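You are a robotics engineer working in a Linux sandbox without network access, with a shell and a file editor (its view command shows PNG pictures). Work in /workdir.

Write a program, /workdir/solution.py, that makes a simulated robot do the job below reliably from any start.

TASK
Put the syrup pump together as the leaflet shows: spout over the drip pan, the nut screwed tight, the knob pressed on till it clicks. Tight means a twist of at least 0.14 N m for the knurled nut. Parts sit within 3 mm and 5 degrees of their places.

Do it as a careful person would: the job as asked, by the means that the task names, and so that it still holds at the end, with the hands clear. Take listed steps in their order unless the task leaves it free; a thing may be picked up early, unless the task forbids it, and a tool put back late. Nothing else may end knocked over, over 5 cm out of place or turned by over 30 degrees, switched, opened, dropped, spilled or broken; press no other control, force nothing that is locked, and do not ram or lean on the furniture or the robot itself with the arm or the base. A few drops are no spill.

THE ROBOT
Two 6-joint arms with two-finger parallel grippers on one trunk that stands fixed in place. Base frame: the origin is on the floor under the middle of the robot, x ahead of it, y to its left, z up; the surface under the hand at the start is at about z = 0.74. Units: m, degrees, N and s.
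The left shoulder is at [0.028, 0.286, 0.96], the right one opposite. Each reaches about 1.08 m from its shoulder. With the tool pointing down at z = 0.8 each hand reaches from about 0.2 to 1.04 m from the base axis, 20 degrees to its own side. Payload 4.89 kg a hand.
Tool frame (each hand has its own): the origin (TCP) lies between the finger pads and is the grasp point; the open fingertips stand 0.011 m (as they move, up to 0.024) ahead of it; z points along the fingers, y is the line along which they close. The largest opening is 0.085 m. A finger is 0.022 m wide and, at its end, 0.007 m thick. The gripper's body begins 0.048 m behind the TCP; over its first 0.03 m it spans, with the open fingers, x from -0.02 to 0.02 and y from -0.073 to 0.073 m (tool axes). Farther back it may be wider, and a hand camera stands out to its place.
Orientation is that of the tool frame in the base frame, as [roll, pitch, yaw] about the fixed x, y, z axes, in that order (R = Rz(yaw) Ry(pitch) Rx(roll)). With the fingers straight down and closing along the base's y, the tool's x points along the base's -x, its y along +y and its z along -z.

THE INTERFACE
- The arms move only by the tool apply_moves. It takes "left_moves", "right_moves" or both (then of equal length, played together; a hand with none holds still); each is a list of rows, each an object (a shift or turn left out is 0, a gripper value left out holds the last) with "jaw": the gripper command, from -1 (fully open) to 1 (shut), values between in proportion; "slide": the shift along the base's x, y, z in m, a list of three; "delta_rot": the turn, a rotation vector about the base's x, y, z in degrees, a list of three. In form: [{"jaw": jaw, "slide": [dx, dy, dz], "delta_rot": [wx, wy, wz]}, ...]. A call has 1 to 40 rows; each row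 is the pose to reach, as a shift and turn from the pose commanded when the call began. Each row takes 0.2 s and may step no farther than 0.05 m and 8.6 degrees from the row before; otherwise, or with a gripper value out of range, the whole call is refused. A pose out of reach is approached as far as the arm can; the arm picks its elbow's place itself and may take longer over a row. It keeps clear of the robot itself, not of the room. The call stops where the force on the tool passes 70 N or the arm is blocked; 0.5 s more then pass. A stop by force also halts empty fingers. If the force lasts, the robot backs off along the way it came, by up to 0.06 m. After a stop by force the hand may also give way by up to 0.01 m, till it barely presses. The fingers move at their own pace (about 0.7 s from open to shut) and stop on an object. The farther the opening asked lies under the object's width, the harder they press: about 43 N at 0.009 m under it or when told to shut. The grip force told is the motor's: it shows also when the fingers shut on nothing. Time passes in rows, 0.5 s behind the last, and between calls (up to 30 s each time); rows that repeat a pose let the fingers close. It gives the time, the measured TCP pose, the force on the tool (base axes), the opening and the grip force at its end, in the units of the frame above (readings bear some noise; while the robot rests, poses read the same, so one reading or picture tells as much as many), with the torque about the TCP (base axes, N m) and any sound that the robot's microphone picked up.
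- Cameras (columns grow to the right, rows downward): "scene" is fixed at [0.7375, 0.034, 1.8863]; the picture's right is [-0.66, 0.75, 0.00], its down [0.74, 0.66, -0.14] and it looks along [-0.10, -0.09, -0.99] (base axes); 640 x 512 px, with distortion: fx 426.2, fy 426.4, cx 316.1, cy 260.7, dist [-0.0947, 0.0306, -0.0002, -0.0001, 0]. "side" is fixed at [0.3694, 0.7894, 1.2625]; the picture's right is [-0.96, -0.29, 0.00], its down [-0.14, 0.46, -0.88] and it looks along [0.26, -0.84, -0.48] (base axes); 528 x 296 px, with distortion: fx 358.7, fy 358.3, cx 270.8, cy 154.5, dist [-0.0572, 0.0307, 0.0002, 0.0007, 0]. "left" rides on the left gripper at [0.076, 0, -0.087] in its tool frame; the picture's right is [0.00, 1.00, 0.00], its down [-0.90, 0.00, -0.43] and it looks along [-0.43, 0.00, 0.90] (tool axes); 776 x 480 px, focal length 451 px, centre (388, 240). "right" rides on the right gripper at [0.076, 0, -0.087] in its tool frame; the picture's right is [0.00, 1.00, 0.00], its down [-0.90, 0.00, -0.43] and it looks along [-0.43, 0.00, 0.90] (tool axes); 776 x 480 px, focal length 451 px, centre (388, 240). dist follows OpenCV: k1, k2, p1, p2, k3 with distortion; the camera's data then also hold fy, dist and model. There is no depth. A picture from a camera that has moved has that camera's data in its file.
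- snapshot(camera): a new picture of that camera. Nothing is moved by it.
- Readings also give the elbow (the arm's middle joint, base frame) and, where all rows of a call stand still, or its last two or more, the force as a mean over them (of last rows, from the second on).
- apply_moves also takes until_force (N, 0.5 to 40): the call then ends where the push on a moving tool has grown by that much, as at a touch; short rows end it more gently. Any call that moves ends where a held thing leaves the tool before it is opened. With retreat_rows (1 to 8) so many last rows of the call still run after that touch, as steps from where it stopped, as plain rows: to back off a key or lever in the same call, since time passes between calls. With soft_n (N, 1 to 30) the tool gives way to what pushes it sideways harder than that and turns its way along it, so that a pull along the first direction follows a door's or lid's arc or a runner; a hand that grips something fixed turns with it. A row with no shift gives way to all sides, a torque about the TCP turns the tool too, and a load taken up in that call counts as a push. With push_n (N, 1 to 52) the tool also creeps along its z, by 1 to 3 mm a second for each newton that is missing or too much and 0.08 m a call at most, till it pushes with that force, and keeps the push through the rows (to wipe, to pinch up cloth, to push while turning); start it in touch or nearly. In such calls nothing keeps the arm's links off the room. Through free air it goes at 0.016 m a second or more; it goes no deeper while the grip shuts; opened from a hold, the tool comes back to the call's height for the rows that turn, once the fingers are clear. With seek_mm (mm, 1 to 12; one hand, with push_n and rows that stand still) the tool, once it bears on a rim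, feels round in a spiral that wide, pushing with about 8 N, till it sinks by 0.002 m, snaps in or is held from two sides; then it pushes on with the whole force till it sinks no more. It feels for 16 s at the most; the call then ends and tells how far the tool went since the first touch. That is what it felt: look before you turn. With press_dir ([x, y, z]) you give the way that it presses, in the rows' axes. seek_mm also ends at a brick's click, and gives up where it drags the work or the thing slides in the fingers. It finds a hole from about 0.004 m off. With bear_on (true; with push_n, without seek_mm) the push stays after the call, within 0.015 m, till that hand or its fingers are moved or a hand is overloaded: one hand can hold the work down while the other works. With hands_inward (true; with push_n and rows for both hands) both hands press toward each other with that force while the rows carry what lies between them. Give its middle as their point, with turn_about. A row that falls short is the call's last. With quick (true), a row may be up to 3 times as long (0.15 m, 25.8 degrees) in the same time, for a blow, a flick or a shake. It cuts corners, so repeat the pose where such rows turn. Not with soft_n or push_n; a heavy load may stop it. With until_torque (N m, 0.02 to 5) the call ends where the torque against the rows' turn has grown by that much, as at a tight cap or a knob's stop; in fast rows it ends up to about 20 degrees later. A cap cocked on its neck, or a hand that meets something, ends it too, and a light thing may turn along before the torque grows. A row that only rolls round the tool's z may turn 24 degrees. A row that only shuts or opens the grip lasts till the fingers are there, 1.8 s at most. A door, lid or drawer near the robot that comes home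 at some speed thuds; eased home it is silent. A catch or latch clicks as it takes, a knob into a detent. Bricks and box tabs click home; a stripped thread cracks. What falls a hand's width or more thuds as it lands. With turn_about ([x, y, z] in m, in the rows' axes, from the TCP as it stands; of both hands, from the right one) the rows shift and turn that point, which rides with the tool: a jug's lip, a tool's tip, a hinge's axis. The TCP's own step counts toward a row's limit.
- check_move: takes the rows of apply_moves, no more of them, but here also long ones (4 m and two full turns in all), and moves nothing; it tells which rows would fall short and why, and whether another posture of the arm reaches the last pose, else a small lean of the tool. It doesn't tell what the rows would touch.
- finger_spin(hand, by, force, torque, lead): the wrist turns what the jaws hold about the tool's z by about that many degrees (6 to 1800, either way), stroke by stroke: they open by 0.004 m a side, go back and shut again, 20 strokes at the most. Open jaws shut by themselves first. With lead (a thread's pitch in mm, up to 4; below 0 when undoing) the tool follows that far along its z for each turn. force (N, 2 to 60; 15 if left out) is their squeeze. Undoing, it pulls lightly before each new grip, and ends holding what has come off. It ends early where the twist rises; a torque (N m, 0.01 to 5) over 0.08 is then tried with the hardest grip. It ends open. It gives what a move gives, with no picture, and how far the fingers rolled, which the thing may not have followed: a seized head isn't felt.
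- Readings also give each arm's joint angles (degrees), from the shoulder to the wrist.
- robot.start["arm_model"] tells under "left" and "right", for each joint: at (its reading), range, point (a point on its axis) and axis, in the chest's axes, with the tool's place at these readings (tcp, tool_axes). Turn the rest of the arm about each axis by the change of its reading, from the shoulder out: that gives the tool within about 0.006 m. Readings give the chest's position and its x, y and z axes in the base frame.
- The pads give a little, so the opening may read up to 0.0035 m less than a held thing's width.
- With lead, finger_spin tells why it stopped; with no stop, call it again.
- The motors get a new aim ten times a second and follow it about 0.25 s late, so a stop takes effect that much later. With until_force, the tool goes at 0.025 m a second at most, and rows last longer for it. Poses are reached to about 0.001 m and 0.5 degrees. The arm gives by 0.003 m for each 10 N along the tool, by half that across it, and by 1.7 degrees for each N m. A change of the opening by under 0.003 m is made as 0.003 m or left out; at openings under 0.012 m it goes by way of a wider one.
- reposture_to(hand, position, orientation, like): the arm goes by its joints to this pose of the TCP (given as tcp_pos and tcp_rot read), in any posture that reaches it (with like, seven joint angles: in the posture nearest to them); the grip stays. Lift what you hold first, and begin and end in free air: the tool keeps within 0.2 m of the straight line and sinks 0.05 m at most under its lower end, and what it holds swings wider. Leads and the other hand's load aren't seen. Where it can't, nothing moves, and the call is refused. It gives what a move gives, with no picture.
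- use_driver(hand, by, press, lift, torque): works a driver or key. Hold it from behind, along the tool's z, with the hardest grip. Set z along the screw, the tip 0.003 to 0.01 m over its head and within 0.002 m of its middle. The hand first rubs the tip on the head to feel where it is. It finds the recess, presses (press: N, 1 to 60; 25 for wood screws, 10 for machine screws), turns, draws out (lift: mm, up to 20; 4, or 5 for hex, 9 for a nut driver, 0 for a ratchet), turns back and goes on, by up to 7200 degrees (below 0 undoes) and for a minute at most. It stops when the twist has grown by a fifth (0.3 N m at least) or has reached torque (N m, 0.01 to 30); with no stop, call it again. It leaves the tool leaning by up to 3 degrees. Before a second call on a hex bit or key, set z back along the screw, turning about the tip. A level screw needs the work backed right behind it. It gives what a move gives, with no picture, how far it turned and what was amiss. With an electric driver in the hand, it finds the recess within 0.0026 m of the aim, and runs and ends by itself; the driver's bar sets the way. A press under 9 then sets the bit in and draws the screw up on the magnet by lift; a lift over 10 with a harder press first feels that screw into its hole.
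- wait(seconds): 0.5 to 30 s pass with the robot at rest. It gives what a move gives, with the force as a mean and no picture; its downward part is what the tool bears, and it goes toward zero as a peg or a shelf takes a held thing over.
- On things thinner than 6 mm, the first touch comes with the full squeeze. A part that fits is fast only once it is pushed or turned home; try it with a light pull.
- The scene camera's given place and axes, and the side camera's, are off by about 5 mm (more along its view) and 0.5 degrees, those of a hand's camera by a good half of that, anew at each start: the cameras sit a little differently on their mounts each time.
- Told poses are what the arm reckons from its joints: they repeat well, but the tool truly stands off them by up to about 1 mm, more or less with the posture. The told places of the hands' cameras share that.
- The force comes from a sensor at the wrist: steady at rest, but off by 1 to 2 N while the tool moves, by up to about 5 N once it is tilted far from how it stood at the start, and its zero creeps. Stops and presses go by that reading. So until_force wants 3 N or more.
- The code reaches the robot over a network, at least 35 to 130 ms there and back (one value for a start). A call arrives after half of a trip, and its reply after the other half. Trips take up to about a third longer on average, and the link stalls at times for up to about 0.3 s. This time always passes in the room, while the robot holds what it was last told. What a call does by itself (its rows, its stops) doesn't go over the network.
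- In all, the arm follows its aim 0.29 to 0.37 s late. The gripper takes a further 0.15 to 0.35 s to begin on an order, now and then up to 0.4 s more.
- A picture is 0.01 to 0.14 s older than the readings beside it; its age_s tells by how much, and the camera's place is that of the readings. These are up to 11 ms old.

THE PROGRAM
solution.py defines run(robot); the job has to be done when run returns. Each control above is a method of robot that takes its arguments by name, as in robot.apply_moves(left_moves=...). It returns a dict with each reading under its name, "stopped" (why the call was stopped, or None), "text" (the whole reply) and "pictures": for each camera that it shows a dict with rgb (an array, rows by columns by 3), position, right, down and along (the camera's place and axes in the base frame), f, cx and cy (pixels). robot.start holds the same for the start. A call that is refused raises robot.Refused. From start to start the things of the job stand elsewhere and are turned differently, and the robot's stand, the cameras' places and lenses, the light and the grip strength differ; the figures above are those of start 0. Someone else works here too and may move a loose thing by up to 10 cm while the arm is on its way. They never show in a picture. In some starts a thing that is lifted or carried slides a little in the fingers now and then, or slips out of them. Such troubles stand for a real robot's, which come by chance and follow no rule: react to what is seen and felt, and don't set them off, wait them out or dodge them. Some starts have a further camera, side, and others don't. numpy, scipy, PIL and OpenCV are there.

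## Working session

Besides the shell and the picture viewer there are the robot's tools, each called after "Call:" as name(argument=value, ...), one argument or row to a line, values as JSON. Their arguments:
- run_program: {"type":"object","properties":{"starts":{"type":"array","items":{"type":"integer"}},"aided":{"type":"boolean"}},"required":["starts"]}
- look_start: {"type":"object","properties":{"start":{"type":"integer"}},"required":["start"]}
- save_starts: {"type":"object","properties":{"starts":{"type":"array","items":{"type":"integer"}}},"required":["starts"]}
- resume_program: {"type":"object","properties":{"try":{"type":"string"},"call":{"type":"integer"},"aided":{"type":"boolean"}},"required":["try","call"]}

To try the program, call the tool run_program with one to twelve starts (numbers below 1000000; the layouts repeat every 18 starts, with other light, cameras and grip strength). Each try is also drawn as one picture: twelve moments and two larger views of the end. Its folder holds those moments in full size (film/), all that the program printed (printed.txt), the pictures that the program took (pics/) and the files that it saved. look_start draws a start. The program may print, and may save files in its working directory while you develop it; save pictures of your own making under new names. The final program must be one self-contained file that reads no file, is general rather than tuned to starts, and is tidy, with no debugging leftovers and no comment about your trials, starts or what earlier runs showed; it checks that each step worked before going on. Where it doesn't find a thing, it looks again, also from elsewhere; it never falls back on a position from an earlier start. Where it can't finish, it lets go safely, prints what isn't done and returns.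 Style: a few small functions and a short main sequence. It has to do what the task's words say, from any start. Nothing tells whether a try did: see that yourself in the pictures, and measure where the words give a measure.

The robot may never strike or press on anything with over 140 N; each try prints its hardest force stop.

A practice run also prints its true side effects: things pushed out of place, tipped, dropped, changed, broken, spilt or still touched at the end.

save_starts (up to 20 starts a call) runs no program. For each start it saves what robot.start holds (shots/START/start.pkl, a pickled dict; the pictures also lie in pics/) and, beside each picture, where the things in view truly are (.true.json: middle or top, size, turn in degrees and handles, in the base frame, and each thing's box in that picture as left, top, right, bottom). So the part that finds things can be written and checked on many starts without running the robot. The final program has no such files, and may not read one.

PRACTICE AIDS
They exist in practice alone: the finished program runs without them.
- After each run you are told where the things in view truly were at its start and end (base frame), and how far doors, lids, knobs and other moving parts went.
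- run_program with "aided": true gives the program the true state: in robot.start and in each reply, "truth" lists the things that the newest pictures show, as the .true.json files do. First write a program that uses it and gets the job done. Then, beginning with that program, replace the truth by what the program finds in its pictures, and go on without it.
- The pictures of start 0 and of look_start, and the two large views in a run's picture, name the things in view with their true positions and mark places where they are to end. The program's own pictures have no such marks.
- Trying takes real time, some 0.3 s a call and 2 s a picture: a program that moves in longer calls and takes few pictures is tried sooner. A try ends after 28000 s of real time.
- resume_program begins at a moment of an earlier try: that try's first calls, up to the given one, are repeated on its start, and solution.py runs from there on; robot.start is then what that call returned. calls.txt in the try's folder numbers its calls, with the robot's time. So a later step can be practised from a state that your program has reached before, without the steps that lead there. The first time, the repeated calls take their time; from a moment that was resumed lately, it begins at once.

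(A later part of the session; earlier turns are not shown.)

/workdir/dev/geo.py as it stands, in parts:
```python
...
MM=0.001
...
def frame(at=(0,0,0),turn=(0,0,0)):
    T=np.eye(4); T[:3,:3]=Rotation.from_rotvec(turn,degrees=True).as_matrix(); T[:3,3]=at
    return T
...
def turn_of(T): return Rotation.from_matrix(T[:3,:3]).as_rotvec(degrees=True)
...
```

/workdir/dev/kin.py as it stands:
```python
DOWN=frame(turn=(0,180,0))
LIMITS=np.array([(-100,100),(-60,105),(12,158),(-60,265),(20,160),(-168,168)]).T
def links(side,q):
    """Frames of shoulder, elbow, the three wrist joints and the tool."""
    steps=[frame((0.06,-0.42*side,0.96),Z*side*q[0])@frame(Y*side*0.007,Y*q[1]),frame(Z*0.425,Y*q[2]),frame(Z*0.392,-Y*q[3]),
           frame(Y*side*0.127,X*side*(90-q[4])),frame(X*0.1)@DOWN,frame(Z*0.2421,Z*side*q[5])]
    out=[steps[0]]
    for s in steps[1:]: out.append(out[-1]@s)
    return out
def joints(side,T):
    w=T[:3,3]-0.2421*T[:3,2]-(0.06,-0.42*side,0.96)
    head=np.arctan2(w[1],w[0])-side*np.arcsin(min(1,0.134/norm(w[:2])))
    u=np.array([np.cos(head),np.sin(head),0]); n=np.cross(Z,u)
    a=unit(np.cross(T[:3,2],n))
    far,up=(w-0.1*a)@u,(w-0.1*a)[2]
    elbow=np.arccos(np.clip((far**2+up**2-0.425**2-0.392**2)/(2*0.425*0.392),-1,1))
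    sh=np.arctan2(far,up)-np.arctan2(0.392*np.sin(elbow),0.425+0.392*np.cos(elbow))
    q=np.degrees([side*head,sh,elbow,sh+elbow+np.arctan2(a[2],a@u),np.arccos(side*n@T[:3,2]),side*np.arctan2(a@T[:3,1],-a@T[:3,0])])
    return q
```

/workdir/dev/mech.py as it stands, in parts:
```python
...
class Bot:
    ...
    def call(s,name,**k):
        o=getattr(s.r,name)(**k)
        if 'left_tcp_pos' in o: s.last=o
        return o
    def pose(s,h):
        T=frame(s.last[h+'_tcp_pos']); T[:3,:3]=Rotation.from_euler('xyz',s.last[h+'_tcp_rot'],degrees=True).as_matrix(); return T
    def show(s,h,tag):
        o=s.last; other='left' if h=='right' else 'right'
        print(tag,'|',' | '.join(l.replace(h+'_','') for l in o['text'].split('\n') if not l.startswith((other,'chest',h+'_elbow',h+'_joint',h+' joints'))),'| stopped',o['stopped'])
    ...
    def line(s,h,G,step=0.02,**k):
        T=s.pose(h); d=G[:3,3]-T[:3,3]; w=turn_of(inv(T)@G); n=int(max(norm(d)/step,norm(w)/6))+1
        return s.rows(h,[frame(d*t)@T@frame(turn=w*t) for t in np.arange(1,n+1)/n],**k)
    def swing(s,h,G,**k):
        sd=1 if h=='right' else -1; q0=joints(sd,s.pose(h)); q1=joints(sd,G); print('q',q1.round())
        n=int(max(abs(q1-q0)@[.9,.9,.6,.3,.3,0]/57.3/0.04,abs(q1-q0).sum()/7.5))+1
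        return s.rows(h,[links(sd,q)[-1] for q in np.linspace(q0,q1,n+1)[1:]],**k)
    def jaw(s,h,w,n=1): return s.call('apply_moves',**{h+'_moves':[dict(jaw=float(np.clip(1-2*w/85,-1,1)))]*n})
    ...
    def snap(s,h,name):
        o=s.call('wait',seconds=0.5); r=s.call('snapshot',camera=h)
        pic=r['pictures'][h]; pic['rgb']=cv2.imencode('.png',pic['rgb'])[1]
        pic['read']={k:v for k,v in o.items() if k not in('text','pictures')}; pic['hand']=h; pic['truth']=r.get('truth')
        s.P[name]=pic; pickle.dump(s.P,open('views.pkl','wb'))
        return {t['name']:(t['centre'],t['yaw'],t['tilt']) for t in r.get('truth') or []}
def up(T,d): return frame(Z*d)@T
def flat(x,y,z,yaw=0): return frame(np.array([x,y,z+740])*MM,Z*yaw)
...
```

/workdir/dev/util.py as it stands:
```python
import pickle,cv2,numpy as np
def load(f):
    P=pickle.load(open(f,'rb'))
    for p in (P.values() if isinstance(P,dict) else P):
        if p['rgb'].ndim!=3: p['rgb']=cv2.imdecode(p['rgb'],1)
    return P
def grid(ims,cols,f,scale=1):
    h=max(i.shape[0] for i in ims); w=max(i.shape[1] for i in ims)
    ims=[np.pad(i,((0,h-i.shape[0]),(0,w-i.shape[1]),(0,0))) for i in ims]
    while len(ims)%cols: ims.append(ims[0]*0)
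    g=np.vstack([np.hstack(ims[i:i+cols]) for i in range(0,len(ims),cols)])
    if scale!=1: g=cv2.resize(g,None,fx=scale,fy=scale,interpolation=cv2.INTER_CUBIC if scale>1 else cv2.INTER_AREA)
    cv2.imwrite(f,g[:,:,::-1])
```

Call:
run_program(
  starts=[0],
  aided=true,
)

```text
start 0: the program ran to its end; ended at 123 s after 56 calls; force stops 0; side effects: none; picture: runs/007_start0/film.png
truly, at the start (base frame, m): syrup jar middle [0.633, 0.136, 0.79], turned -14.0 degrees; pump body middle [0.712, -0.427, 0.766], turned -15.0 degrees; plunger middle [0.647, -0.256, 0.805], turned -69.0 degrees; knurled nut middle [0.515, 0.292, 0.749], turned 163.0 degrees; pump knob middle [0.411, -0.365, 0.754], turned -57.0 degrees; pump stand middle [0.63, -0.211, 0.79], turned -69.0 degrees
truly, at the end (base frame, m): syrup jar middle [0.62, -0.02, 0.81], turned -90.0 degrees; pump body middle [0.589, -0.021, 0.841], turned -89.0 degrees; plunger middle [0.647, -0.256, 0.805], turned -69.0 degrees; knurled nut middle [0.515, 0.292, 0.749], turned 163.0 degrees; pump knob middle [0.411, -0.365, 0.754], turned -57.0 degrees; pump stand middle [0.63, -0.211, 0.79], turned -69.0 degrees; leaflet middle [0.955, 0.123, 0.873], turned -96.0 degrees
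th: 0.0425 | finger_force: 0.2 | stopped None
grip | clock: 97.2 | tcp_pos: [0.7723, -0.3902, 0.7837] | tcp_rot: [179.1, 33.7, -15.4] | ft_force: [0.7, 0.1, -0.3] | mean force: [0.39, 0.11, 0.01] | moment: [0.03, 0.04, 0.03] | gripper_width: 0.0268 | finger_force: 42.5 | stopped None
([0.712, -0.426, 0.915], -15.0, 79)
lift | clock: 101.8 | tcp_pos: [0.7726, -0.389, 0.9333] | tcp_rot: [179.2, 33.6, -15.4] | ft_force: [0.5, 0.2, -3.0] | mean force: [0.36, 0.16, -3.09] | moment: [0.02, -0.01, 0.0] | gripper_width: 0.0268 | finger_force: 42.7 | stopped None
q [ 36.  51.  39.  60. 125. -45.]
([0.589, -0.021, 0.952], -89.0, 0)
high | clock: 110.6 | tcp_pos: [0.6396, -0.0127, 1.0028] | tcp_rot: [-179.9, -45.0, -90.2] | ft_force: [1.4, -0.7, -1.8] | mean force: [1.45, -0.56, -1.79] | moment: [0.15, 0.11, -0.15] | gripper_width: 0.0268 | finger_force: 43.1 | stopped None
([0.589, -0.021, 0.852], -89.0, 0)
hover | clock: 113.7 | tcp_pos: [0.6403, -0.0121, 0.903] | tcp_rot: [-179.9, -45.0, -90.2] | ft_force: [1.3, -0.7, -1.1] | mean force: [1.27, -0.7, -1.14] | moment: [0.23, 0.12, -0.12] | gripper_width: 0.0268 | finger_force: 42.9 | stopped None
STOP | clock: 115.7 | tcp_pos: [0.6404, -0.0115, 0.8927] | tcp_rot: [-179.9, -45.0, -89.7] | ft_force: [1.0, -1.0, -1.2] | moment: [0.25, 0.09, -0.08] | gripper_width: 0.0268 | finger_force: 42.4 | stopped in row 7 (right hand): the force on the tool changed by as much as was asked; the commanded pose now lies on the row's line, as far along as the tool got | stopped stopped in row 7 (right hand): the force on the tool changed by as much as was asked; the commanded pose now lies on the row's line, as far along as the tool got
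down | clock: 115.7 | tcp_pos: [0.6404, -0.0115, 0.8927] | tcp_rot: [-179.9, -45.0, -89.7] | ft_force: [1.0, -1.0, -1.2] | moment: [0.25, 0.09, -0.08] | gripper_width: 0.0268 | finger_force: 42.4 | stopped in row 7 (right hand): the force on the tool changed by as much as was asked; the commanded pose now lies on the row's line, as far along as the tool got | stopped stopped in row 7 (right hand): the force on the tool changed by as much as was asked; the commanded pose now lies on the row's line, as far along as the tool got
push | clock: 118.0 | tcp_pos: [0.6405, -0.0114, 0.8926] | tcp_rot: [-179.9, -45.1, -89.8] | ft_force: [-0.6, -1.1, 6.6] | mean force: [0.32, -1.15, 4.82] | moment: [0.19, 0.15, -0.11] | gripper_width: 0.0268 | finger_force: 42.5 | stopped None
([0.589, -0.021, 0.841], -89.0, 0)
```

```bash
cd /workdir; cp runs/007_start0/views.pkl dev/views2.pkl; head -22 runs/007_start0/printed.txt | cut -c1-520; tail -3 runs/007_start0/calls.txt; cd dev; python3 -c "
from util import *
P=load('views2.pkl'); print(list(P))
grid([P[k]['rgb'] for k in ['jar_pre','jar_hover','jar_in','body_pre','body_held','body_high','body_hover','body_in']],2,'../pics/a.png',0.8)"
```

```text
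q [-33.  -6. 109. 103.  90. -33.]
q [ 14.  26.  94. 120.  90.  91.]
settle | clock: 10.2 | tcp_pos: [0.6329, 0.1358, 0.9042] | tcp_rot: [179.9, 0.2, -103.5] | ft_force: [-0.1, 0.3, 0.3] | moment: [-0.05, -0.02, 0.01] | gripper_width: 0.0851 | finger_force: 0.0 | stopped None
settle | clock: 11.2 | tcp_pos: [0.6327, 0.1359, 0.9043] | tcp_rot: [179.9, 0.2, -103.6] | ft_force: [0.1, 0.5, 0.2] | mean force: [-0.17, 0.5, 0.08] | moment: [-0.06, 0.0, 0.01] | gripper_width: 0.0851 | finger_force: 0.0 | stopped None
settle | clock: 12.3 | tcp_pos: [0.6327, 0.1359, 0.9042] | tcp_rot: [179.9, 0.2, -103.6] | ft_force: [-0.3, 0.5, 0.1] | mean force: [-0.14, 0.51, 0.1] | moment: [-0.07, -0.04, 0.01] | gripper_width: 0.0851 | finger_force: 0.0 | stopped None
settle | clock: 13.4 | tcp_pos: [0.6327, 0.1359, 0.9042] | tcp_rot: [179.9, 0.2, -103.6] | ft_force: [-0.3, 0.7, 0.0] | mean force: [-0.14, 0.5, 0.1] | moment: [-0.09, -0.04, 0.01] | gripper_width: 0.0851 | finger_force: 0.0 | stopped None
settle | clock: 14.4 | tcp_pos: [0.6327, 0.1359, 0.9042] | tcp_rot: [179.9, 0.2, -103.6] | ft_force: [-0.2, 0.6, 0.2] | mean force: [-0.13, 0.52, 0.08] | moment: [-0.07, -0.03, 0.01] | gripper_width: 0.0851 | finger_force: 0.1 | stopped None
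at | clock: 18.2 | tcp_pos: [0.6332, 0.1368, 0.8443] | tcp_rot: [-179.9, -0.1, -103.2] | ft_force: [0.0, -0.1, -0.1] | moment: [0.02, -0.02, 0.0] | gripper_width: 0.0851 | finger_force: 0.0 | stopped None
grip | clock: 20.4 | tcp_pos: [0.6333, 0.1367, 0.8445] | tcp_rot: [-179.9, -0.1, -103.3] | ft_force: [0.0, 0.3, 2.8] | mean force: [-0.13, 0.18, 1.28] | moment: [0.16, -0.01, 0.01] | gripper_width: 0.0561 | finger_force: 42.5 | stopped None
lift | clock: 23.3 | tcp_pos: [0.6323, 0.1363, 0.9634] | tcp_rot: [-179.9, -0.1, -103.2] | ft_force: [0.1, 0.7, -1.4] | mean force: [0.1, 0.51, -1.36] | moment: [-0.1, -0.02, -0.03] | gripper_width: 0.0561 | finger_force: 42.1 | stopped None
q [ 27.  32.  75. 107.  90.  27.]
([0.619, -0.02, 0.888], -90.0, 0)
hover | clock: 30.4 | tcp_pos: [0.6198, -0.0198, 0.9425] | tcp_rot: [179.8, 0.1, 180.0] | ft_force: [0.2, -0.3, -0.6] | mean force: [0.12, -0.31, -0.59] | moment: [0.03, 0.0, 0.02] | gripper_width: 0.0561 | finger_force: 41.9 | stopped None
STOP | clock: 34.7 | tcp_pos: [0.621, -0.0197, 0.8645] | tcp_rot: [-179.9, -0.2, -180.0] | ft_force: [-0.4, -0.1, 1.5] | moment: [0.02, -0.03, -0.01] | gripper_width: 0.0561 | finger_force: 42.7 | stopped in row 18 (left hand): the force on the tool changed by as much as was asked; the commanded pose now lies on the row's line, as far along as the tool got | stopped stopped in row 18 (left hand): the force on the tool changed by as much as was asked; the commanded pose now lies on the row's line, as far along as th
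down | clock: 34.7 | tcp_pos: [0.621, -0.0197, 0.8645] | tcp_rot: [-179.9, -0.2, -180.0] | ft_force: [-0.4, -0.1, 1.5] | moment: [0.02, -0.03, -0.01] | gripper_width: 0.0561 | finger_force: 42.7 | stopped in row 18 (left hand): the force on the tool changed by as much as was asked; the commanded pose now lies on the row's line, as far along as the tool got | stopped stopped in row 18 (left hand): the force on the tool changed by as much as was asked; the commanded pose now lies on the row's line, as far along as th
seek | clock: 52.0 | tcp_pos: [0.6204, -0.0188, 0.864] | tcp_rot: [-178.7, -0.2, 179.1] | ft_force: [3.8, -9.5, 6.0] | mean force: [0.82, -0.87, 4.55] | moment: [-0.13, 0.0, 0.36] | gripper_width: 0.0561 | finger_force: 42.7 | the left tool went since the first touch: [-0.0005, 0.0009, -0.0005] | stopped None
open | clock: 54.0 | tcp_pos: [0.6205, -0.0188, 0.8639] | tcp_rot: [-178.7, -0.3, 179.2] | ft_force: [0.1, -0.2, -0.6] | mean force: [0.03, -0.4, -0.28] | moment: [0.02, -0.03, -0.01] | gripper_width: 0.0851 | finger_force: 0.1 | stopped None
([0.62, -0.02, 0.81], -90.0, 0)
q [-31. -15. 116. 102.  90. -31.]
q [  -9.   74.    0.   41.   88. -175.]
at | clock: 95.2 | tcp_pos: [0.7722, -0.3902, 0.7836] | tcp_rot: [179.1, 33.8, -15.4] | ft_force: [0.5, 0.2, -0.2] | moment: [0.01, 0.1, 0.02] | gripper_width: 0.0425 | finger_force: 0.2 | stopped None
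grip | clock: 97.2 | tcp_pos: [0.7723, -0.3902, 0.7837] | tcp_rot: [179.1, 33.7, -15.4] | ft_force: [0.7, 0.1, -0.3] | mean force: [0.39, 0.11, 0.01] | moment: [0.03, 0.04, 0.03] | gripper_width: 0.0268 | finger_force: 42.5 | stopped None
54 121.9 s apply_moves
55 123.0 s wait
56 123.0 s snapshot
['jar_pre', 'jar_held', 'jar_hover', 'jar_in', 'body_pre', 'body_grip', 'body_held', 'body_high', 'body_hover', 'body_in']
```

View /workdir/pics/a.png

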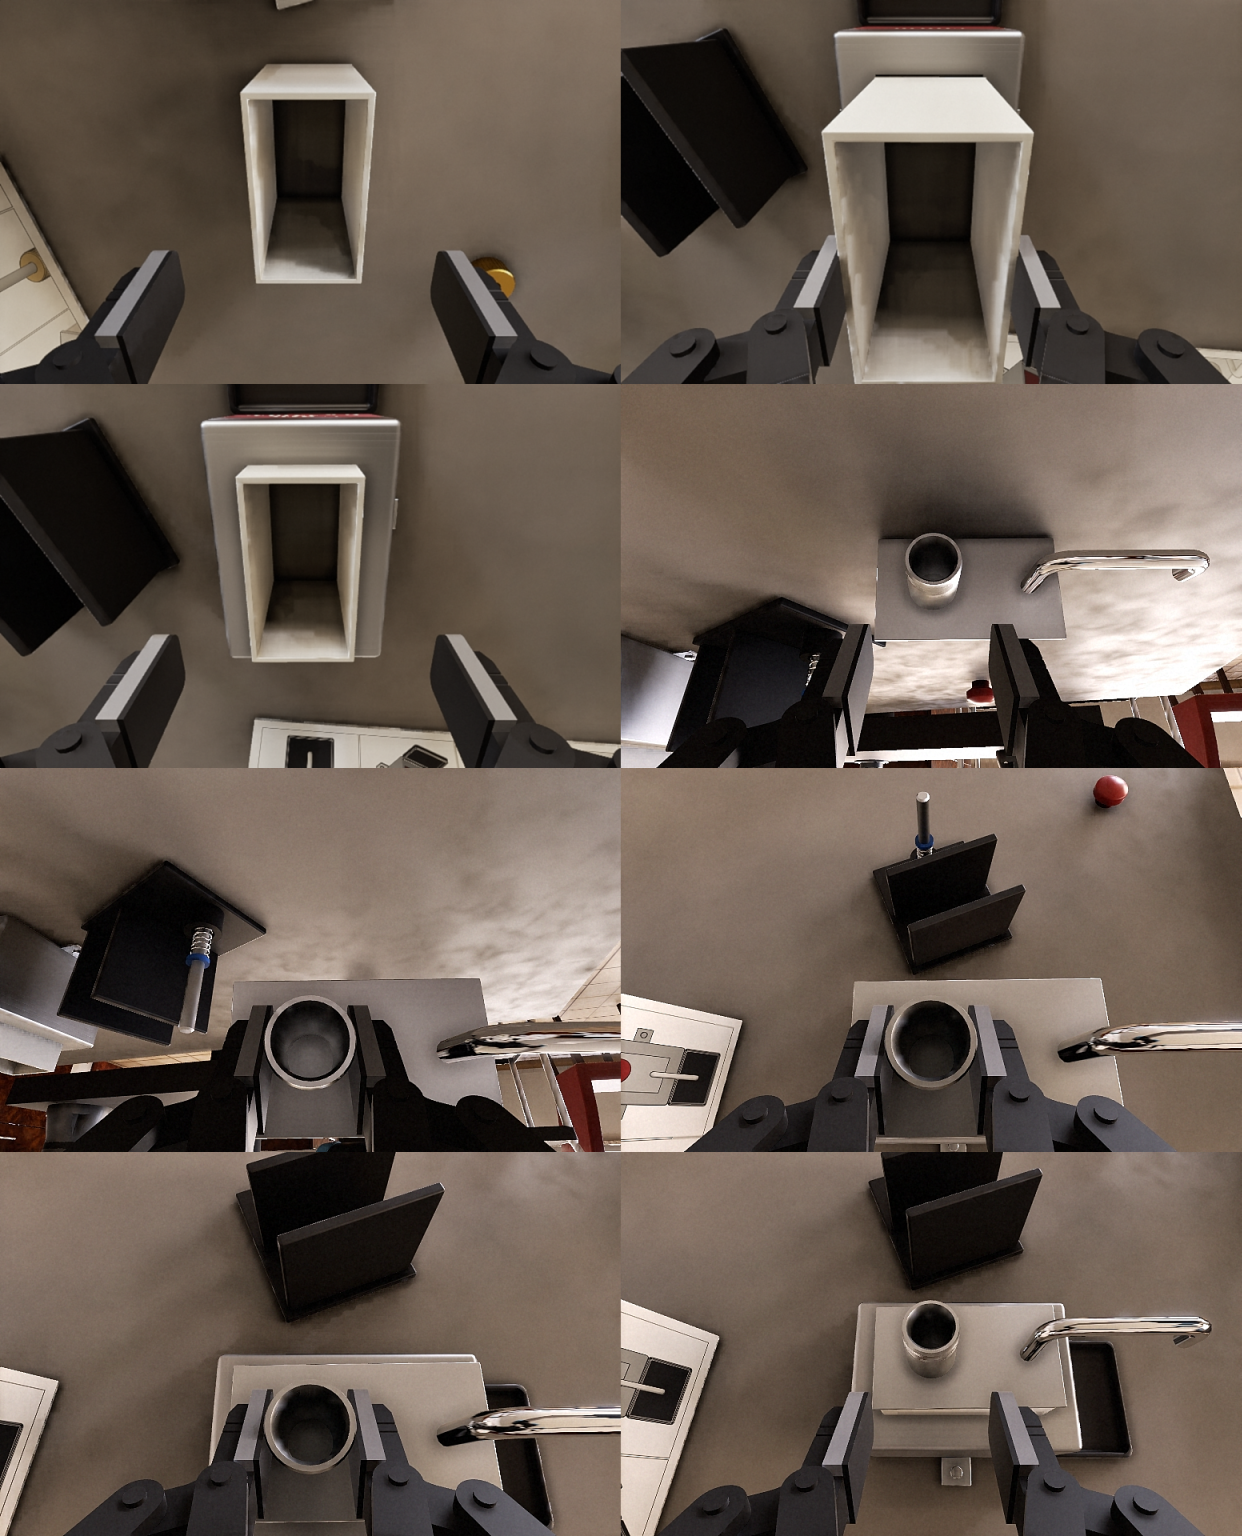

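```bash
cd /workdir/dev; sed -n 28,40p ../runs/007_start0/calls.txt; cat geo.py kin.py mech.py > ../solution.py; cat >> ../solution.py <<'EOF'
def run(robot):
    b=Bot(robot); h='right'
    def fine(t,d):
        b.line(h,up(t,d+.012)); b.line(h,up(t,d+.006)); print('err',((b.pose(h)-t)[:2,3]*1000).round(1),turn_of(b.pose(h)@inv(t)).round(2)); b.line(h,up(t,d)); print('err',((b.pose(h)-t)[:2,3]*1000).round(1),turn_of(b.pose(h)@inv(t)).round(2))
    b.line(h,up(b.pose(h),.05))
    g=flat(647.2,-256.1,123+24-20,110)@DOWN
    b.swing(h,up(g,.12),jaw=0); b.line(h,up(g,.06)); b.snap(h,'pl_pre'); fine(g,0); b.jaw(h,0); b.show(h,'grip')
    b.line(h,up(g,.18)); print(b.snap(h,'pl_held').get('plunger')); b.show(h,'lift')
    t=flat(640.3,-19.8,165+115+4,20)@DOWN
    b.swing(h,up(t,.03)); fine(t,.008); print(b.snap(h,'pl_hover').get('plunger'))
    b.line(h,up(t,-.085),step=0.005,until_force=5); b.show(h,'down')
    b.jaw(h,40); b.line(h,up(t,.0),jaw=-1); print(b.snap(h,'pl_in').get('plunger'))
    b.swing(h,frame((0.5,-0.45,1.05))@DOWN)
    h='left'
    g=flat(514.8,292.1,23+3,0)@DOWN
    b.swing(h,up(g,.06)); b.snap(h,'nut_pre'); fine(g,0); b.jaw(h,0); b.show(h,'grip')
    b.line(h,up(g,.28)); print(b.snap(h,'nut_held').get('knurled nut'))
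    t=flat(640.3,-19.8,26+255,0)@DOWN
    b.swing(h,up(t,.02)); fine(t,0); print(b.snap(h,'nut_hover'))
EOF
```

```text
28 66.1 s apply_moves
29 69.6 s apply_moves
30 74.3 s apply_moves
31 79.1 s apply_moves
32 83.8 s apply_moves
33 88.4 s apply_moves
34 90.6 s apply_moves
35 91.6 s wait
36 91.7 s snapshot
37 95.2 s apply_moves
38 97.2 s apply_moves
39 98.3 s wait
40 98.3 s snapshot
```

Call:
resume_program(
  try="007_start0",
  call=55,
  aided=true,
)

```text
start 0: the program ran to its end; ended at 209 s after 48 calls; force stops 0; side effects: sy nut is still touched; picture: runs/008_start0/film.png
truly, at the start (base frame, m): syrup jar middle [0.633, 0.136, 0.79], turned -14.0 degrees; pump body middle [0.712, -0.427, 0.766], turned -15.0 degrees; plunger middle [0.647, -0.256, 0.805], turned -69.0 degrees; knurled nut middle [0.515, 0.292, 0.749], turned 163.0 degrees; pump knob middle [0.411, -0.365, 0.754], turned -57.0 degrees; pump stand middle [0.63, -0.211, 0.79], turned -69.0 degrees
truly, at the end (base frame, m): syrup jar middle [0.62, -0.02, 0.81], turned -90.0 degrees; pump body middle [0.59, -0.021, 0.841], turned -89.0 degrees; plunger middle [0.64, -0.02, 0.958], turned -159.0 degrees; knurled nut middle [0.639, -0.02, 1.004], turned 163.0 degrees; pump knob middle [0.411, -0.365, 0.754], turned -57.0 degrees; pump stand middle [0.63, -0.211, 0.79], turned -69.0 degrees; leaflet middle [0.955, 0.123, 0.873], turned -96.0 degrees
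t: [-179.7, 0.0, -70.1] | ft_force: [0.9, -0.1, 0.1] | mean force: [0.98, -0.21, -0.03] | moment: [0.01, 0.19, 0.0] | gripper_width: 0.0121 | finger_force: 42.7 | stopped None
([0.647, -0.256, 0.986], -69.0, 0)
lift | clock: 150.7 | tcp_pos: [0.647, -0.2561, 1.0473] | tcp_rot: [180.0, -0.2, -70.1] | ft_force: [0.5, -0.4, -1.0] | mean force: [0.65, -0.43, -0.78] | moment: [0.06, 0.08, -0.02] | gripper_width: 0.0121 | finger_force: 42.9 | stopped None
q [24. 28. 67. 96. 90.  4.]
err [0.2 0.6] [-0.  0.  0.]
err [-0.1 -0.3] [-0.  0.  0.]
([0.64, -0.02, 0.97], -159.0, 0)
STOP | clock: 162.3 | tcp_pos: [0.6403, -0.0201, 1.0193] | tcp_rot: [-180.0, 0.0, -160.1] | ft_force: [0.5, 0.2, -2.5] | moment: [-0.02, 0.07, 0.01] | gripper_width: 0.0121 | finger_force: 42.8 | stopped in row 5 (right hand): the force on the tool changed by as much as was asked; the commanded pose now lies on the row's line, as far along as the tool got | stopped stopped in row 5 (right hand): the force on the tool changed by as much as was asked; the commanded pose now lies on the row's line, as far along as the tool got
down | clock: 162.3 | tcp_pos: [0.6403, -0.0201, 1.0193] | tcp_rot: [-180.0, 0.0, -160.1] | ft_force: [0.5, 0.2, -2.5] | moment: [-0.02, 0.07, 0.01] | gripper_width: 0.0121 | finger_force: 42.8 | stopped in row 5 (right hand): the force on the tool changed by as much as was asked; the commanded pose now lies on the row's line, as far along as the tool got | stopped stopped in row 5 (right hand): the force on the tool changed by as much as was asked; the commanded pose now lies on the row's line, as far along as the tool got
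([0.641, -0.02, 0.958], -159.0, 0)
q [-22.  -8. 111. 103.  90. -22.]
q [ -1.  14. 126. 141.  90.  -1.]
err [0.2 0.2] [ 0.1  0.2 -0.2]
err [0.2 0.2] [ 0.   0.1 -0.3]
grip | clock: 191.6 | tcp_pos: [0.515, 0.2923, 0.7666] | tcp_rot: [-180.0, -0.1, 179.7] | ft_force: [0.2, 0.9, 0.0] | mean force: [-0.07, 0.6, 0.08] | moment: [-0.11, 0.01, -0.01] | gripper_width: 0.0367 | finger_force: 43.1 | stopped None
([0.514, 0.291, 1.028], 163.0, 0)
q [27. 32. 63. 95. 90. 27.]
err [ 0.2 -0.1] [ 0.1 -0.  -0.3]
err [ 0.4 -0.3] [-0.3  0.4  0.2]
{'syrup jar': ([0.62, -0.02, 0.81], -90.0, 0), 'pump body': ([0.59, -0.021, 0.841], -89.0, 0), 'plunger': ([0.64, -0.02, 0.958], -159.0, 0), 'knurled nut': ([0.639, -0.02, 1.004], 163.0, 0), 'pump knob': ([0.411, -0.365, 0.754], -57.0, 0), 'pump stand': ([0.63, -0.211, 0.79], -69.0, 0), 'leaflet': ([0.955, 0.123, 0.873], -96.0, 0)}
```

```bash
cd /workdir; cp runs/008_start0/views.pkl dev/views3.pkl; cat runs/008_start0/calls.txt | tr '\n' ';' | cut -c1-2400; cd dev; python3 -c "
from util import *
P=load('views3.pkl'); print(list(P))
grid([P[k]['rgb'][60:480,188:588] for k in P],3,'../pics/a.png',1.2)"
```

```text
1 4.7 s apply_moves;2 6.2 s apply_moves;3 10.2 s apply_moves;4 11.2 s wait;5 12.3 s wait;6 13.4 s wait;7 14.4 s wait;8 15.5 s wait;9 16.6 s wait;10 16.6 s snapshot;11 18.2 s apply_moves;12 20.4 s apply_moves;13 22.3 s apply_moves;14 23.3 s wait;15 23.4 s snapshot;16 27.1 s apply_moves;17 28.2 s wait;18 29.3 s apply_moves;19 30.4 s wait;20 30.5 s snapshot;21 34.7 s apply_moves;22 52.0 s apply_moves;23 54.0 s apply_moves;24 55.5 s apply_moves;25 56.6 s wait;26 56.6 s snapshot;27 61.4 s apply_moves;28 66.1 s apply_moves;29 69.6 s apply_moves;30 74.3 s apply_moves;31 79.1 s apply_moves;32 83.8 s apply_moves;33 88.4 s apply_moves;34 90.6 s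 apply_moves;35 91.6 s wait;36 91.7 s snapshot;37 95.2 s apply_moves;38 97.2 s apply_moves;39 98.3 s wait;40 98.3 s snapshot;41 100.7 s apply_moves;42 101.8 s wait;43 101.8 s snapshot;44 106.6 s apply_moves;45 109.6 s apply_moves;46 110.6 s wait;47 110.7 s snapshot;48 112.7 s apply_moves;49 113.7 s wait;50 113.8 s snapshot;51 115.7 s apply_moves;52 118.0 s apply_moves;53 120.4 s apply_moves;54 121.9 s apply_moves;55 123.0 s wait;56 124.3 s apply_moves;57 129.0 s apply_moves;58 133.7 s apply_moves;59 138.5 s apply_moves;60 139.6 s apply_moves;61 140.9 s apply_moves;62 142.0 s wait;63 142.0 s snapshot;64 143.6 s apply_moves;65 144.5 s apply_moves;66 145.4 s apply_moves;67 147.0 s apply_moves;68 149.7 s apply_moves;69 150.7 s wait;70 150.8 s snapshot;71 155.6 s apply_moves;72 156.9 s apply_moves;73 157.8 s apply_moves;74 158.7 s apply_moves;75 159.6 s apply_moves;76 160.7 s wait;77 160.8 s snapshot;78 162.3 s apply_moves;79 163.8 s apply_moves;80 165.3 s apply_moves;81 166.4 s wait;82 166.5 s snapshot;83 171.2 s apply_moves;84 175.9 s apply_moves;85 177.5 s apply_moves;86 182.2 s apply_moves;87 185.3 s apply_moves;88 186.4 s wait;89 186.4 s snapshot;90 187.8 s apply_moves;91 188.7 s apply_moves;92 189.7 s apply_moves;93 191.6 s apply_moves;94 195.1 s apply_moves;95 196.2 s wait;96 196.2 s snapshot;97 201.0 s apply_moves;98 205.3 s apply_moves;99 206.2 s apply_moves;100 207.1 s apply_moves;101 208.0 s apply_moves;102 209.1 s wait;103 209.2 s snapshot;
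['pl_pre', 'pl_held', 'pl_hover', 'pl_in', 'nut_pre', 'nut_held', 'nut_hover']
```

View /workdir/pics/a.png

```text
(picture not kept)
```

```bash
cd /workdir/dev; cat geo.py kin.py mech.py > ../solution.py; cat >> ../solution.py <<'EOF'
def run(robot):
    b=Bot(robot); h='right'
    def brief(tag):
        o=b.last; t={t['name']:t['centre'] for t in o.get('truth',[])}
        print(tag,o[h+'_tcp_pos'],o[h+'_ft_force'],o[h+'_moment'],t.get('plunger'),t.get('knurled nut'),(o['stopped'] or '')[:40],[l for l in o['text'].split('\n') if 'sound' in l or 'hear' in l or 'click' in l])
    def fine(t,d):
        b.line(h,up(t,d+.012)); b.line(h,up(t,d+.006)); b.line(h,up(t,d))
    for d in [8,2,2,1,1,1,1,2,2,2,4,4,8,8,8,4,4,4,2,2,2,2,2,2,2,2]:
        b.line(h,up(b.pose(h),-d*MM),step=0.003); brief('push')
        if b.last[h+'_ft_force'][2]>30: break
    b.jaw(h,40); b.line(h,up(b.pose(h),.07),jaw=-1); print(b.snap(h,'pl_in').get('plunger'))
    b.swing(h,frame((0.5,-0.45,1.05))@DOWN)
    h='left'
    g=flat(514.8,292.1,23+3,0)@DOWN
    b.swing(h,up(g,.06)); fine(g,0); b.jaw(h,0)
    b.line(h,up(g,.28))
    t=flat(640.3,-19.8,26+255,0)@DOWN
    b.swing(h,up(t,.03)); fine(t,0); print(b.snap(h,'nut_hover').get('knurled nut'))
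    for d in [20,10,4,4,4,4,4,10,10,10,4,4,2,2,2,2,2,2,2,2,2]:
        b.line(h,up(b.pose(h),-d*MM),step=0.003); brief('nut')
        if b.last[h+'_ft_force'][2]>8: break
EOF
```

```text
(no output)
```

Call:
resume_program(
  try="008_start0",
  call=76,
  aided=true,
)

```text
start 0: the program ran to its end; ended at 253 s after 63 calls; force stops 0; side effects: sy nut is still touched; picture: runs/009_start0/film.png
truly, at the start (base frame, m): syrup jar middle [0.633, 0.136, 0.79], turned -14.0 degrees; pump body middle [0.712, -0.427, 0.766], turned -15.0 degrees; plunger middle [0.647, -0.256, 0.805], turned -69.0 degrees; knurled nut middle [0.515, 0.292, 0.749], turned 163.0 degrees; pump knob middle [0.411, -0.365, 0.754], turned -57.0 degrees; pump stand middle [0.63, -0.211, 0.79], turned -69.0 degrees
truly, at the end (base frame, m): pump body middle [0.59, -0.021, 0.841], turned -89.0 degrees; plunger middle [0.64, -0.02, 0.898], turned -158.0 degrees; knurled nut middle [0.64, -0.02, 0.914], turned 163.0 degrees; pump knob middle [0.411, -0.365, 0.754], turned -57.0 degrees; pump stand middle [0.63, -0.211, 0.79], turned -69.0 degrees; leaflet middle [0.955, 0.123, 0.873], turned -96.0 degrees
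] [0.641, -0.02, 0.903] [0.515, 0.292, 0.749]  []
push [0.6405, -0.0198, 0.9624] [0.4, 0.0, 12.3] [0.02, 0.1, 0.02] [0.641, -0.02, 0.901] [0.515, 0.292, 0.749]  []
push [0.641, -0.0196, 0.9606] [-0.1, -0.6, 12.1] [-0.01, 0.2, 0.02] [0.641, -0.02, 0.899] [0.515, 0.292, 0.749]  []
push [0.6407, -0.0199, 0.9592] [0.1, -0.3, 12.0] [-0.05, 0.24, 0.02] [0.641, -0.02, 0.898] [0.515, 0.292, 0.749]  []
push [0.6407, -0.0199, 0.9589] [-0.4, -0.1, 17.3] [-0.08, 0.24, 0.02] [0.641, -0.02, 0.898] [0.515, 0.292, 0.749]  []
([0.641, -0.02, 0.898], -158.0, 0)
q [-22.  -8. 111. 103.  90. -22.]
q [ -1.  14. 126. 141.  90.  -1.]
q [27. 32. 62. 94. 90. 27.]
([0.64, -0.02, 1.005], 163.0, 0)
nut [0.6403, -0.0196, 1.0015] [0.6, 0.3, 0.1] [-0.04, 0.07, 0.01] [0.641, -0.02, 0.898] [0.64, -0.02, 0.985]  []
nut [0.6404, -0.0193, 0.9915] [0.5, 0.5, -0.8] [-0.06, 0.05, -0.02] [0.641, -0.02, 0.898] [0.64, -0.02, 0.975]  []
nut [0.6405, -0.0195, 0.9875] [-0.2, 0.0, -1.0] [-0.01, -0.07, -0.01] [0.641, -0.02, 0.898] [0.64, -0.02, 0.971]  []
nut [0.6403, -0.0193, 0.9833] [-0.3, 0.5, -0.6] [-0.09, -0.07, -0.01] [0.641, -0.02, 0.898] [0.64, -0.02, 0.966]  []
nut [0.6403, -0.0194, 0.9792] [-0.2, 0.1, -0.6] [-0.02, -0.07, 0.0] [0.641, -0.02, 0.898] [0.64, -0.02, 0.962]  []
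nut [0.6403, -0.0193, 0.9753] [0.3, -0.6, -0.6] [0.1, 0.01, 0.01] [0.641, -0.02, 0.898] [0.64, -0.02, 0.958]  []
nut [0.6404, -0.0193, 0.9715] [0.2, -0.3, -0.6] [0.03, 0.01, -0.01] [0.641, -0.02, 0.898] [0.64, -0.02, 0.955]  []
nut [0.6401, -0.0198, 0.9616] [-0.5, 0.4, -0.1] [-0.07, -0.09, -0.01] [0.64, -0.02, 0.898] [0.64, -0.02, 0.945]  []
nut [0.6403, -0.0198, 0.9512] [-0.3, -0.2, -0.4] [0.04, -0.05, 0.0] [0.64, -0.02, 0.898] [0.64, -0.02, 0.934]  []
nut [0.6399, -0.0195, 0.9412] [0.4, 0.3, -0.1] [-0.03, 0.01, -0.01] [0.64, -0.02, 0.898] [0.64, -0.02, 0.924]  []
nut [0.64, -0.0198, 0.9371] [-0.1, 0.1, -0.6] [0.0, -0.01, 0.01] [0.64, -0.02, 0.898] [0.64, -0.02, 0.92]  []
nut [0.6401, -0.0197, 0.9339] [-0.2, -0.1, -1.1] [0.0, -0.04, 0.01] [0.64, -0.02, 0.898] [0.64, -0.02, 0.917]  []
nut [0.6401, -0.0197, 0.9317] [0.0, 0.4, -0.6] [-0.07, -0.01, 0.02] [0.64, -0.02, 0.898] [0.64, -0.02, 0.915]  []
nut [0.6401, -0.0197, 0.9309] [-0.3, 0.5, 2.5] [-0.06, -0.04, 0.01] [0.64, -0.02, 0.898] [0.64, -0.02, 0.914]  []
nut [0.64, -0.0197, 0.9308] [-0.6, 0.2, 5.6] [0.06, -0.04, 0.01] [0.64, -0.02, 0.898] [0.64, -0.02, 0.914]  []
nut [0.64, -0.0197, 0.9308] [-1.5, 1.4, 10.5] [0.1, 0.0, 0.05] [0.64, -0.02, 0.898] [0.64, -0.02, 0.914]  []
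```

```bash
cd /workdir; d=$(ls -d runs/* | tail -1); echo $d; cat $d/printed.txt; tail -2 $d/calls.txt
```

```text
runs/009_start0
push [0.6402, -0.0203, 1.0244] [0.6, -0.1, -0.1] [0.01, 0.08, 0.01] [0.64, -0.02, 0.963] [0.515, 0.292, 0.749]  []
push [0.6404, -0.0202, 1.0218] [0.9, -0.2, -0.7] [0.03, 0.14, 0.02] [0.64, -0.02, 0.961] [0.515, 0.292, 0.749]  []
push [0.6404, -0.0202, 1.0213] [0.7, -0.3, 3.2] [0.0, 0.15, 0.02] [0.64, -0.02, 0.96] [0.515, 0.292, 0.749]  []
push [0.6404, -0.0201, 1.021] [0.8, -0.1, 3.4] [0.0, 0.16, 0.01] [0.64, -0.02, 0.96] [0.515, 0.292, 0.749]  []
push [0.6405, -0.02, 1.0204] [0.4, -0.2, 4.6] [0.02, 0.11, 0.01] [0.64, -0.02, 0.959] [0.515, 0.292, 0.749]  []
push [0.6405, -0.02, 1.02] [0.6, -0.2, 5.3] [0.01, 0.14, 0.0] [0.64, -0.02, 0.959] [0.515, 0.292, 0.749]  []
push [0.6404, -0.0198, 1.0193] [0.4, -0.6, 6.5] [0.06, 0.09, 0.01] [0.64, -0.02, 0.958] [0.515, 0.292, 0.749]  []
push [0.6404, -0.0198, 1.0183] [0.4, 0.0, 8.3] [-0.03, 0.13, 0.03] [0.64, -0.02, 0.957] [0.515, 0.292, 0.749]  []
push [0.6404, -0.0198, 1.0172] [0.3, -0.3, 9.9] [-0.02, 0.13, 0.01] [0.64, -0.02, 0.956] [0.515, 0.292, 0.749]  []
push [0.6404, -0.0196, 1.0162] [0.2, -0.9, 11.7] [0.03, 0.15, 0.01] [0.64, -0.02, 0.955] [0.515, 0.292, 0.749]  []
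push [0.6405, -0.0197, 1.0129] [-0.2, -0.8, 12.2] [0.0, 0.19, 0.0] [0.641, -0.02, 0.952] [0.515, 0.292, 0.749]  []
push [0.6408, -0.0195, 1.0091] [-0.6, -0.8, 12.2] [-0.04, 0.21, 0.02] [0.641, -0.02, 0.948] [0.515, 0.292, 0.749]  []
push [0.6406, -0.0196, 1.0005] [-0.8, -0.7, 12.1] [-0.05, 0.17, 0.02] [0.641, -0.02, 0.939] [0.515, 0.292, 0.749]  []
push [0.6406, -0.02, 0.9928] [0.5, 0.1, 12.3] [0.07, 0.16, 0.02] [0.641, -0.02, 0.932] [0.515, 0.292, 0.749]  []
push [0.6405, -0.0199, 0.9846] [0.9, 0.0, 11.3] [0.05, 0.12, 0.01] [0.641, -0.02, 0.923] [0.515, 0.292, 0.749]  []
push [0.6406, -0.0198, 0.9804] [1.1, 0.3, 11.8] [-0.01, 0.16, 0.0] [0.641, -0.02, 0.919] [0.515, 0.292, 0.749]  []
push [0.641, -0.0195, 0.9764] [-0.2, -0.8, 12.1] [0.02, 0.19, 0.01] [0.641, -0.02, 0.915] [0.515, 0.292, 0.749]  []
push [0.6409, -0.0196, 0.972] [-0.4, -0.5, 12.2] [0.01, 0.17, 0.01] [0.641, -0.02, 0.911] [0.515, 0.292, 0.749]  []
push [0.6407, -0.0195, 0.9699] [0.4, 0.0, 11.6] [0.01, 0.1, 0.01] [0.641, -0.02, 0.909] [0.515, 0.292, 0.749]  []
push [0.641, -0.0194, 0.968] [0.3, -0.7, 12.0] [0.0, 0.23, 0.01] [0.641, -0.02, 0.907] [0.515, 0.292, 0.749]  []
push [0.6407, -0.0197, 0.9661] [1.1, -0.2, 12.0] [0.09, 0.14, 0.02] [0.641, -0.02, 0.905] [0.515, 0.292, 0.749]  []
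push [0.6408, -0.0195, 0.964] [-0.1, -0.9, 12.0] [0.07, 0.1, 0.02] [0.641, -0.02, 0.903] [0.515, 0.292, 0.749]  []
push [0.6405, -0.0198, 0.9624] [0.4, 0.0, 12.3] [0.02, 0.1, 0.02] [0.641, -0.02, 0.901] [0.515, 0.292, 0.749]  []
push [0.641, -0.0196, 0.9606] [-0.1, -0.6, 12.1] [-0.01, 0.2, 0.02] [0.641, -0.02, 0.899] [0.515, 0.292, 0.749]  []
push [0.6407, -0.0199, 0.9592] [0.1, -0.3, 12.0] [-0.05, 0.24, 0.02] [0.641, -0.02, 0.898] [0.515, 0.292, 0.749]  []
push [0.6407, -0.0199, 0.9589] [-0.4, -0.1, 17.3] [-0.08, 0.24, 0.02] [0.641, -0.02, 0.898] [0.515, 0.292, 0.749]  []
([0.641, -0.02, 0.898], -158.0, 0)
q [-22.  -8. 111. 103.  90. -22.]
q [ -1.  14. 126. 141.  90.  -1.]
q [27. 32. 62. 94. 90. 27.]
([0.64, -0.02, 1.005], 163.0, 0)
nut [0.6403, -0.0196, 1.0015] [0.6, 0.3, 0.1] [-0.04, 0.07, 0.01] [0.641, -0.02, 0.898] [0.64, -0.02, 0.985]  []
nut [0.6404, -0.0193, 0.9915] [0.5, 0.5, -0.8] [-0.06, 0.05, -0.02] [0.641, -0.02, 0.898] [0.64, -0.02, 0.975]  []
nut [0.6405, -0.0195, 0.9875] [-0.2, 0.0, -1.0] [-0.01, -0.07, -0.01] [0.641, -0.02, 0.898] [0.64, -0.02, 0.971]  []
nut [0.6403, -0.0193, 0.9833] [-0.3, 0.5, -0.6] [-0.09, -0.07, -0.01] [0.641, -0.02, 0.898] [0.64, -0.02, 0.966]  []
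nut [0.6403, -0.0194, 0.9792] [-0.2, 0.1, -0.6] [-0.02, -0.07, 0.0] [0.641, -0.02, 0.898] [0.64, -0.02, 0.962]  []
nut [0.6403, -0.0193, 0.9753] [0.3, -0.6, -0.6] [0.1, 0.01, 0.01] [0.641, -0.02, 0.898] [0.64, -0.02, 0.958]  []
nut [0.6404, -0.0193, 0.9715] [0.2, -0.3, -0.6] [0.03, 0.01, -0.01] [0.641, -0.02, 0.898] [0.64, -0.02, 0.955]  []
nut [0.6401, -0.0198, 0.9616] [-0.5, 0.4, -0.1] [-0.07, -0.09, -0.01] [0.64, -0.02, 0.898] [0.64, -0.02, 0.945]  []
nut [0.6403, -0.0198, 0.9512] [-0.3, -0.2, -0.4] [0.04, -0.05, 0.0] [0.64, -0.02, 0.898] [0.64, -0.02, 0.934]  []
nut [0.6399, -0.0195, 0.9412] [0.4, 0.3, -0.1] [-0.03, 0.01, -0.01] [0.64, -0.02, 0.898] [0.64, -0.02, 0.924]  []
nut [0.64, -0.0198, 0.9371] [-0.1, 0.1, -0.6] [0.0, -0.01, 0.01] [0.64, -0.02, 0.898] [0.64, -0.02, 0.92]  []
nut [0.6401, -0.0197, 0.9339] [-0.2, -0.1, -1.1] [0.0, -0.04, 0.01] [0.64, -0.02, 0.898] [0.64, -0.02, 0.917]  []
nut [0.6401, -0.0197, 0.9317] [0.0, 0.4, -0.6] [-0.07, -0.01, 0.02] [0.64, -0.02, 0.898] [0.64, -0.02, 0.915]  []
nut [0.6401, -0.0197, 0.9309] [-0.3, 0.5, 2.5] [-0.06, -0.04, 0.01] [0.64, -0.02, 0.898] [0.64, -0.02, 0.914]  []
nut [0.64, -0.0197, 0.9308] [-0.6, 0.2, 5.6] [0.06, -0.04, 0.01] [0.64, -0.02, 0.898] [0.64, -0.02, 0.914]  []
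nut [0.64, -0.0197, 0.9308] [-1.5, 1.4, 10.5] [0.1, 0.0, 0.05] [0.64, -0.02, 0.898] [0.64, -0.02, 0.914]  []
138 252.5 s apply_moves
139 253.4 s apply_moves
```

```bash
cd /workdir/dev; cat geo.py kin.py mech.py > ../solution.py; cat >> ../solution.py <<'EOF'
def run(robot):
    b=Bot(robot); h='left'
    def brief(tag):
        o=b.last; t={t['name']:(t['centre'],t['yaw'],t['tilt']) for t in o.get('truth',[])}
        print(tag,o[h+'_tcp_pos'],o[h+'_tcp_rot'][2],o[h+'_ft_force'],o[h+'_moment'],t.get('knurled nut'),t.get('pump body')[1],(o['stopped'] or '')[:90],[l for l in o['text'].split('\n') if not l.startswith(('left','right','ch','clock'))])
    for i in range(4):
        b.call('apply_moves',left_moves=[dict(delta_rot=[0,0,-5*(k+1)]) for k in range(9)],push_n=5,until_torque=0.2); brief('turn')
    for i in range(8):
        o=b.call('finger_spin',hand=h,by=180,force=15,torque=0.25,lead=3); brief('spin'); b.show(h,'')
        if o['stopped']: break
    b.line(h,up(b.pose(h),.1),jaw=-1); b.snap(h,'nut_in')
EOF
```

```text
(no output)
```

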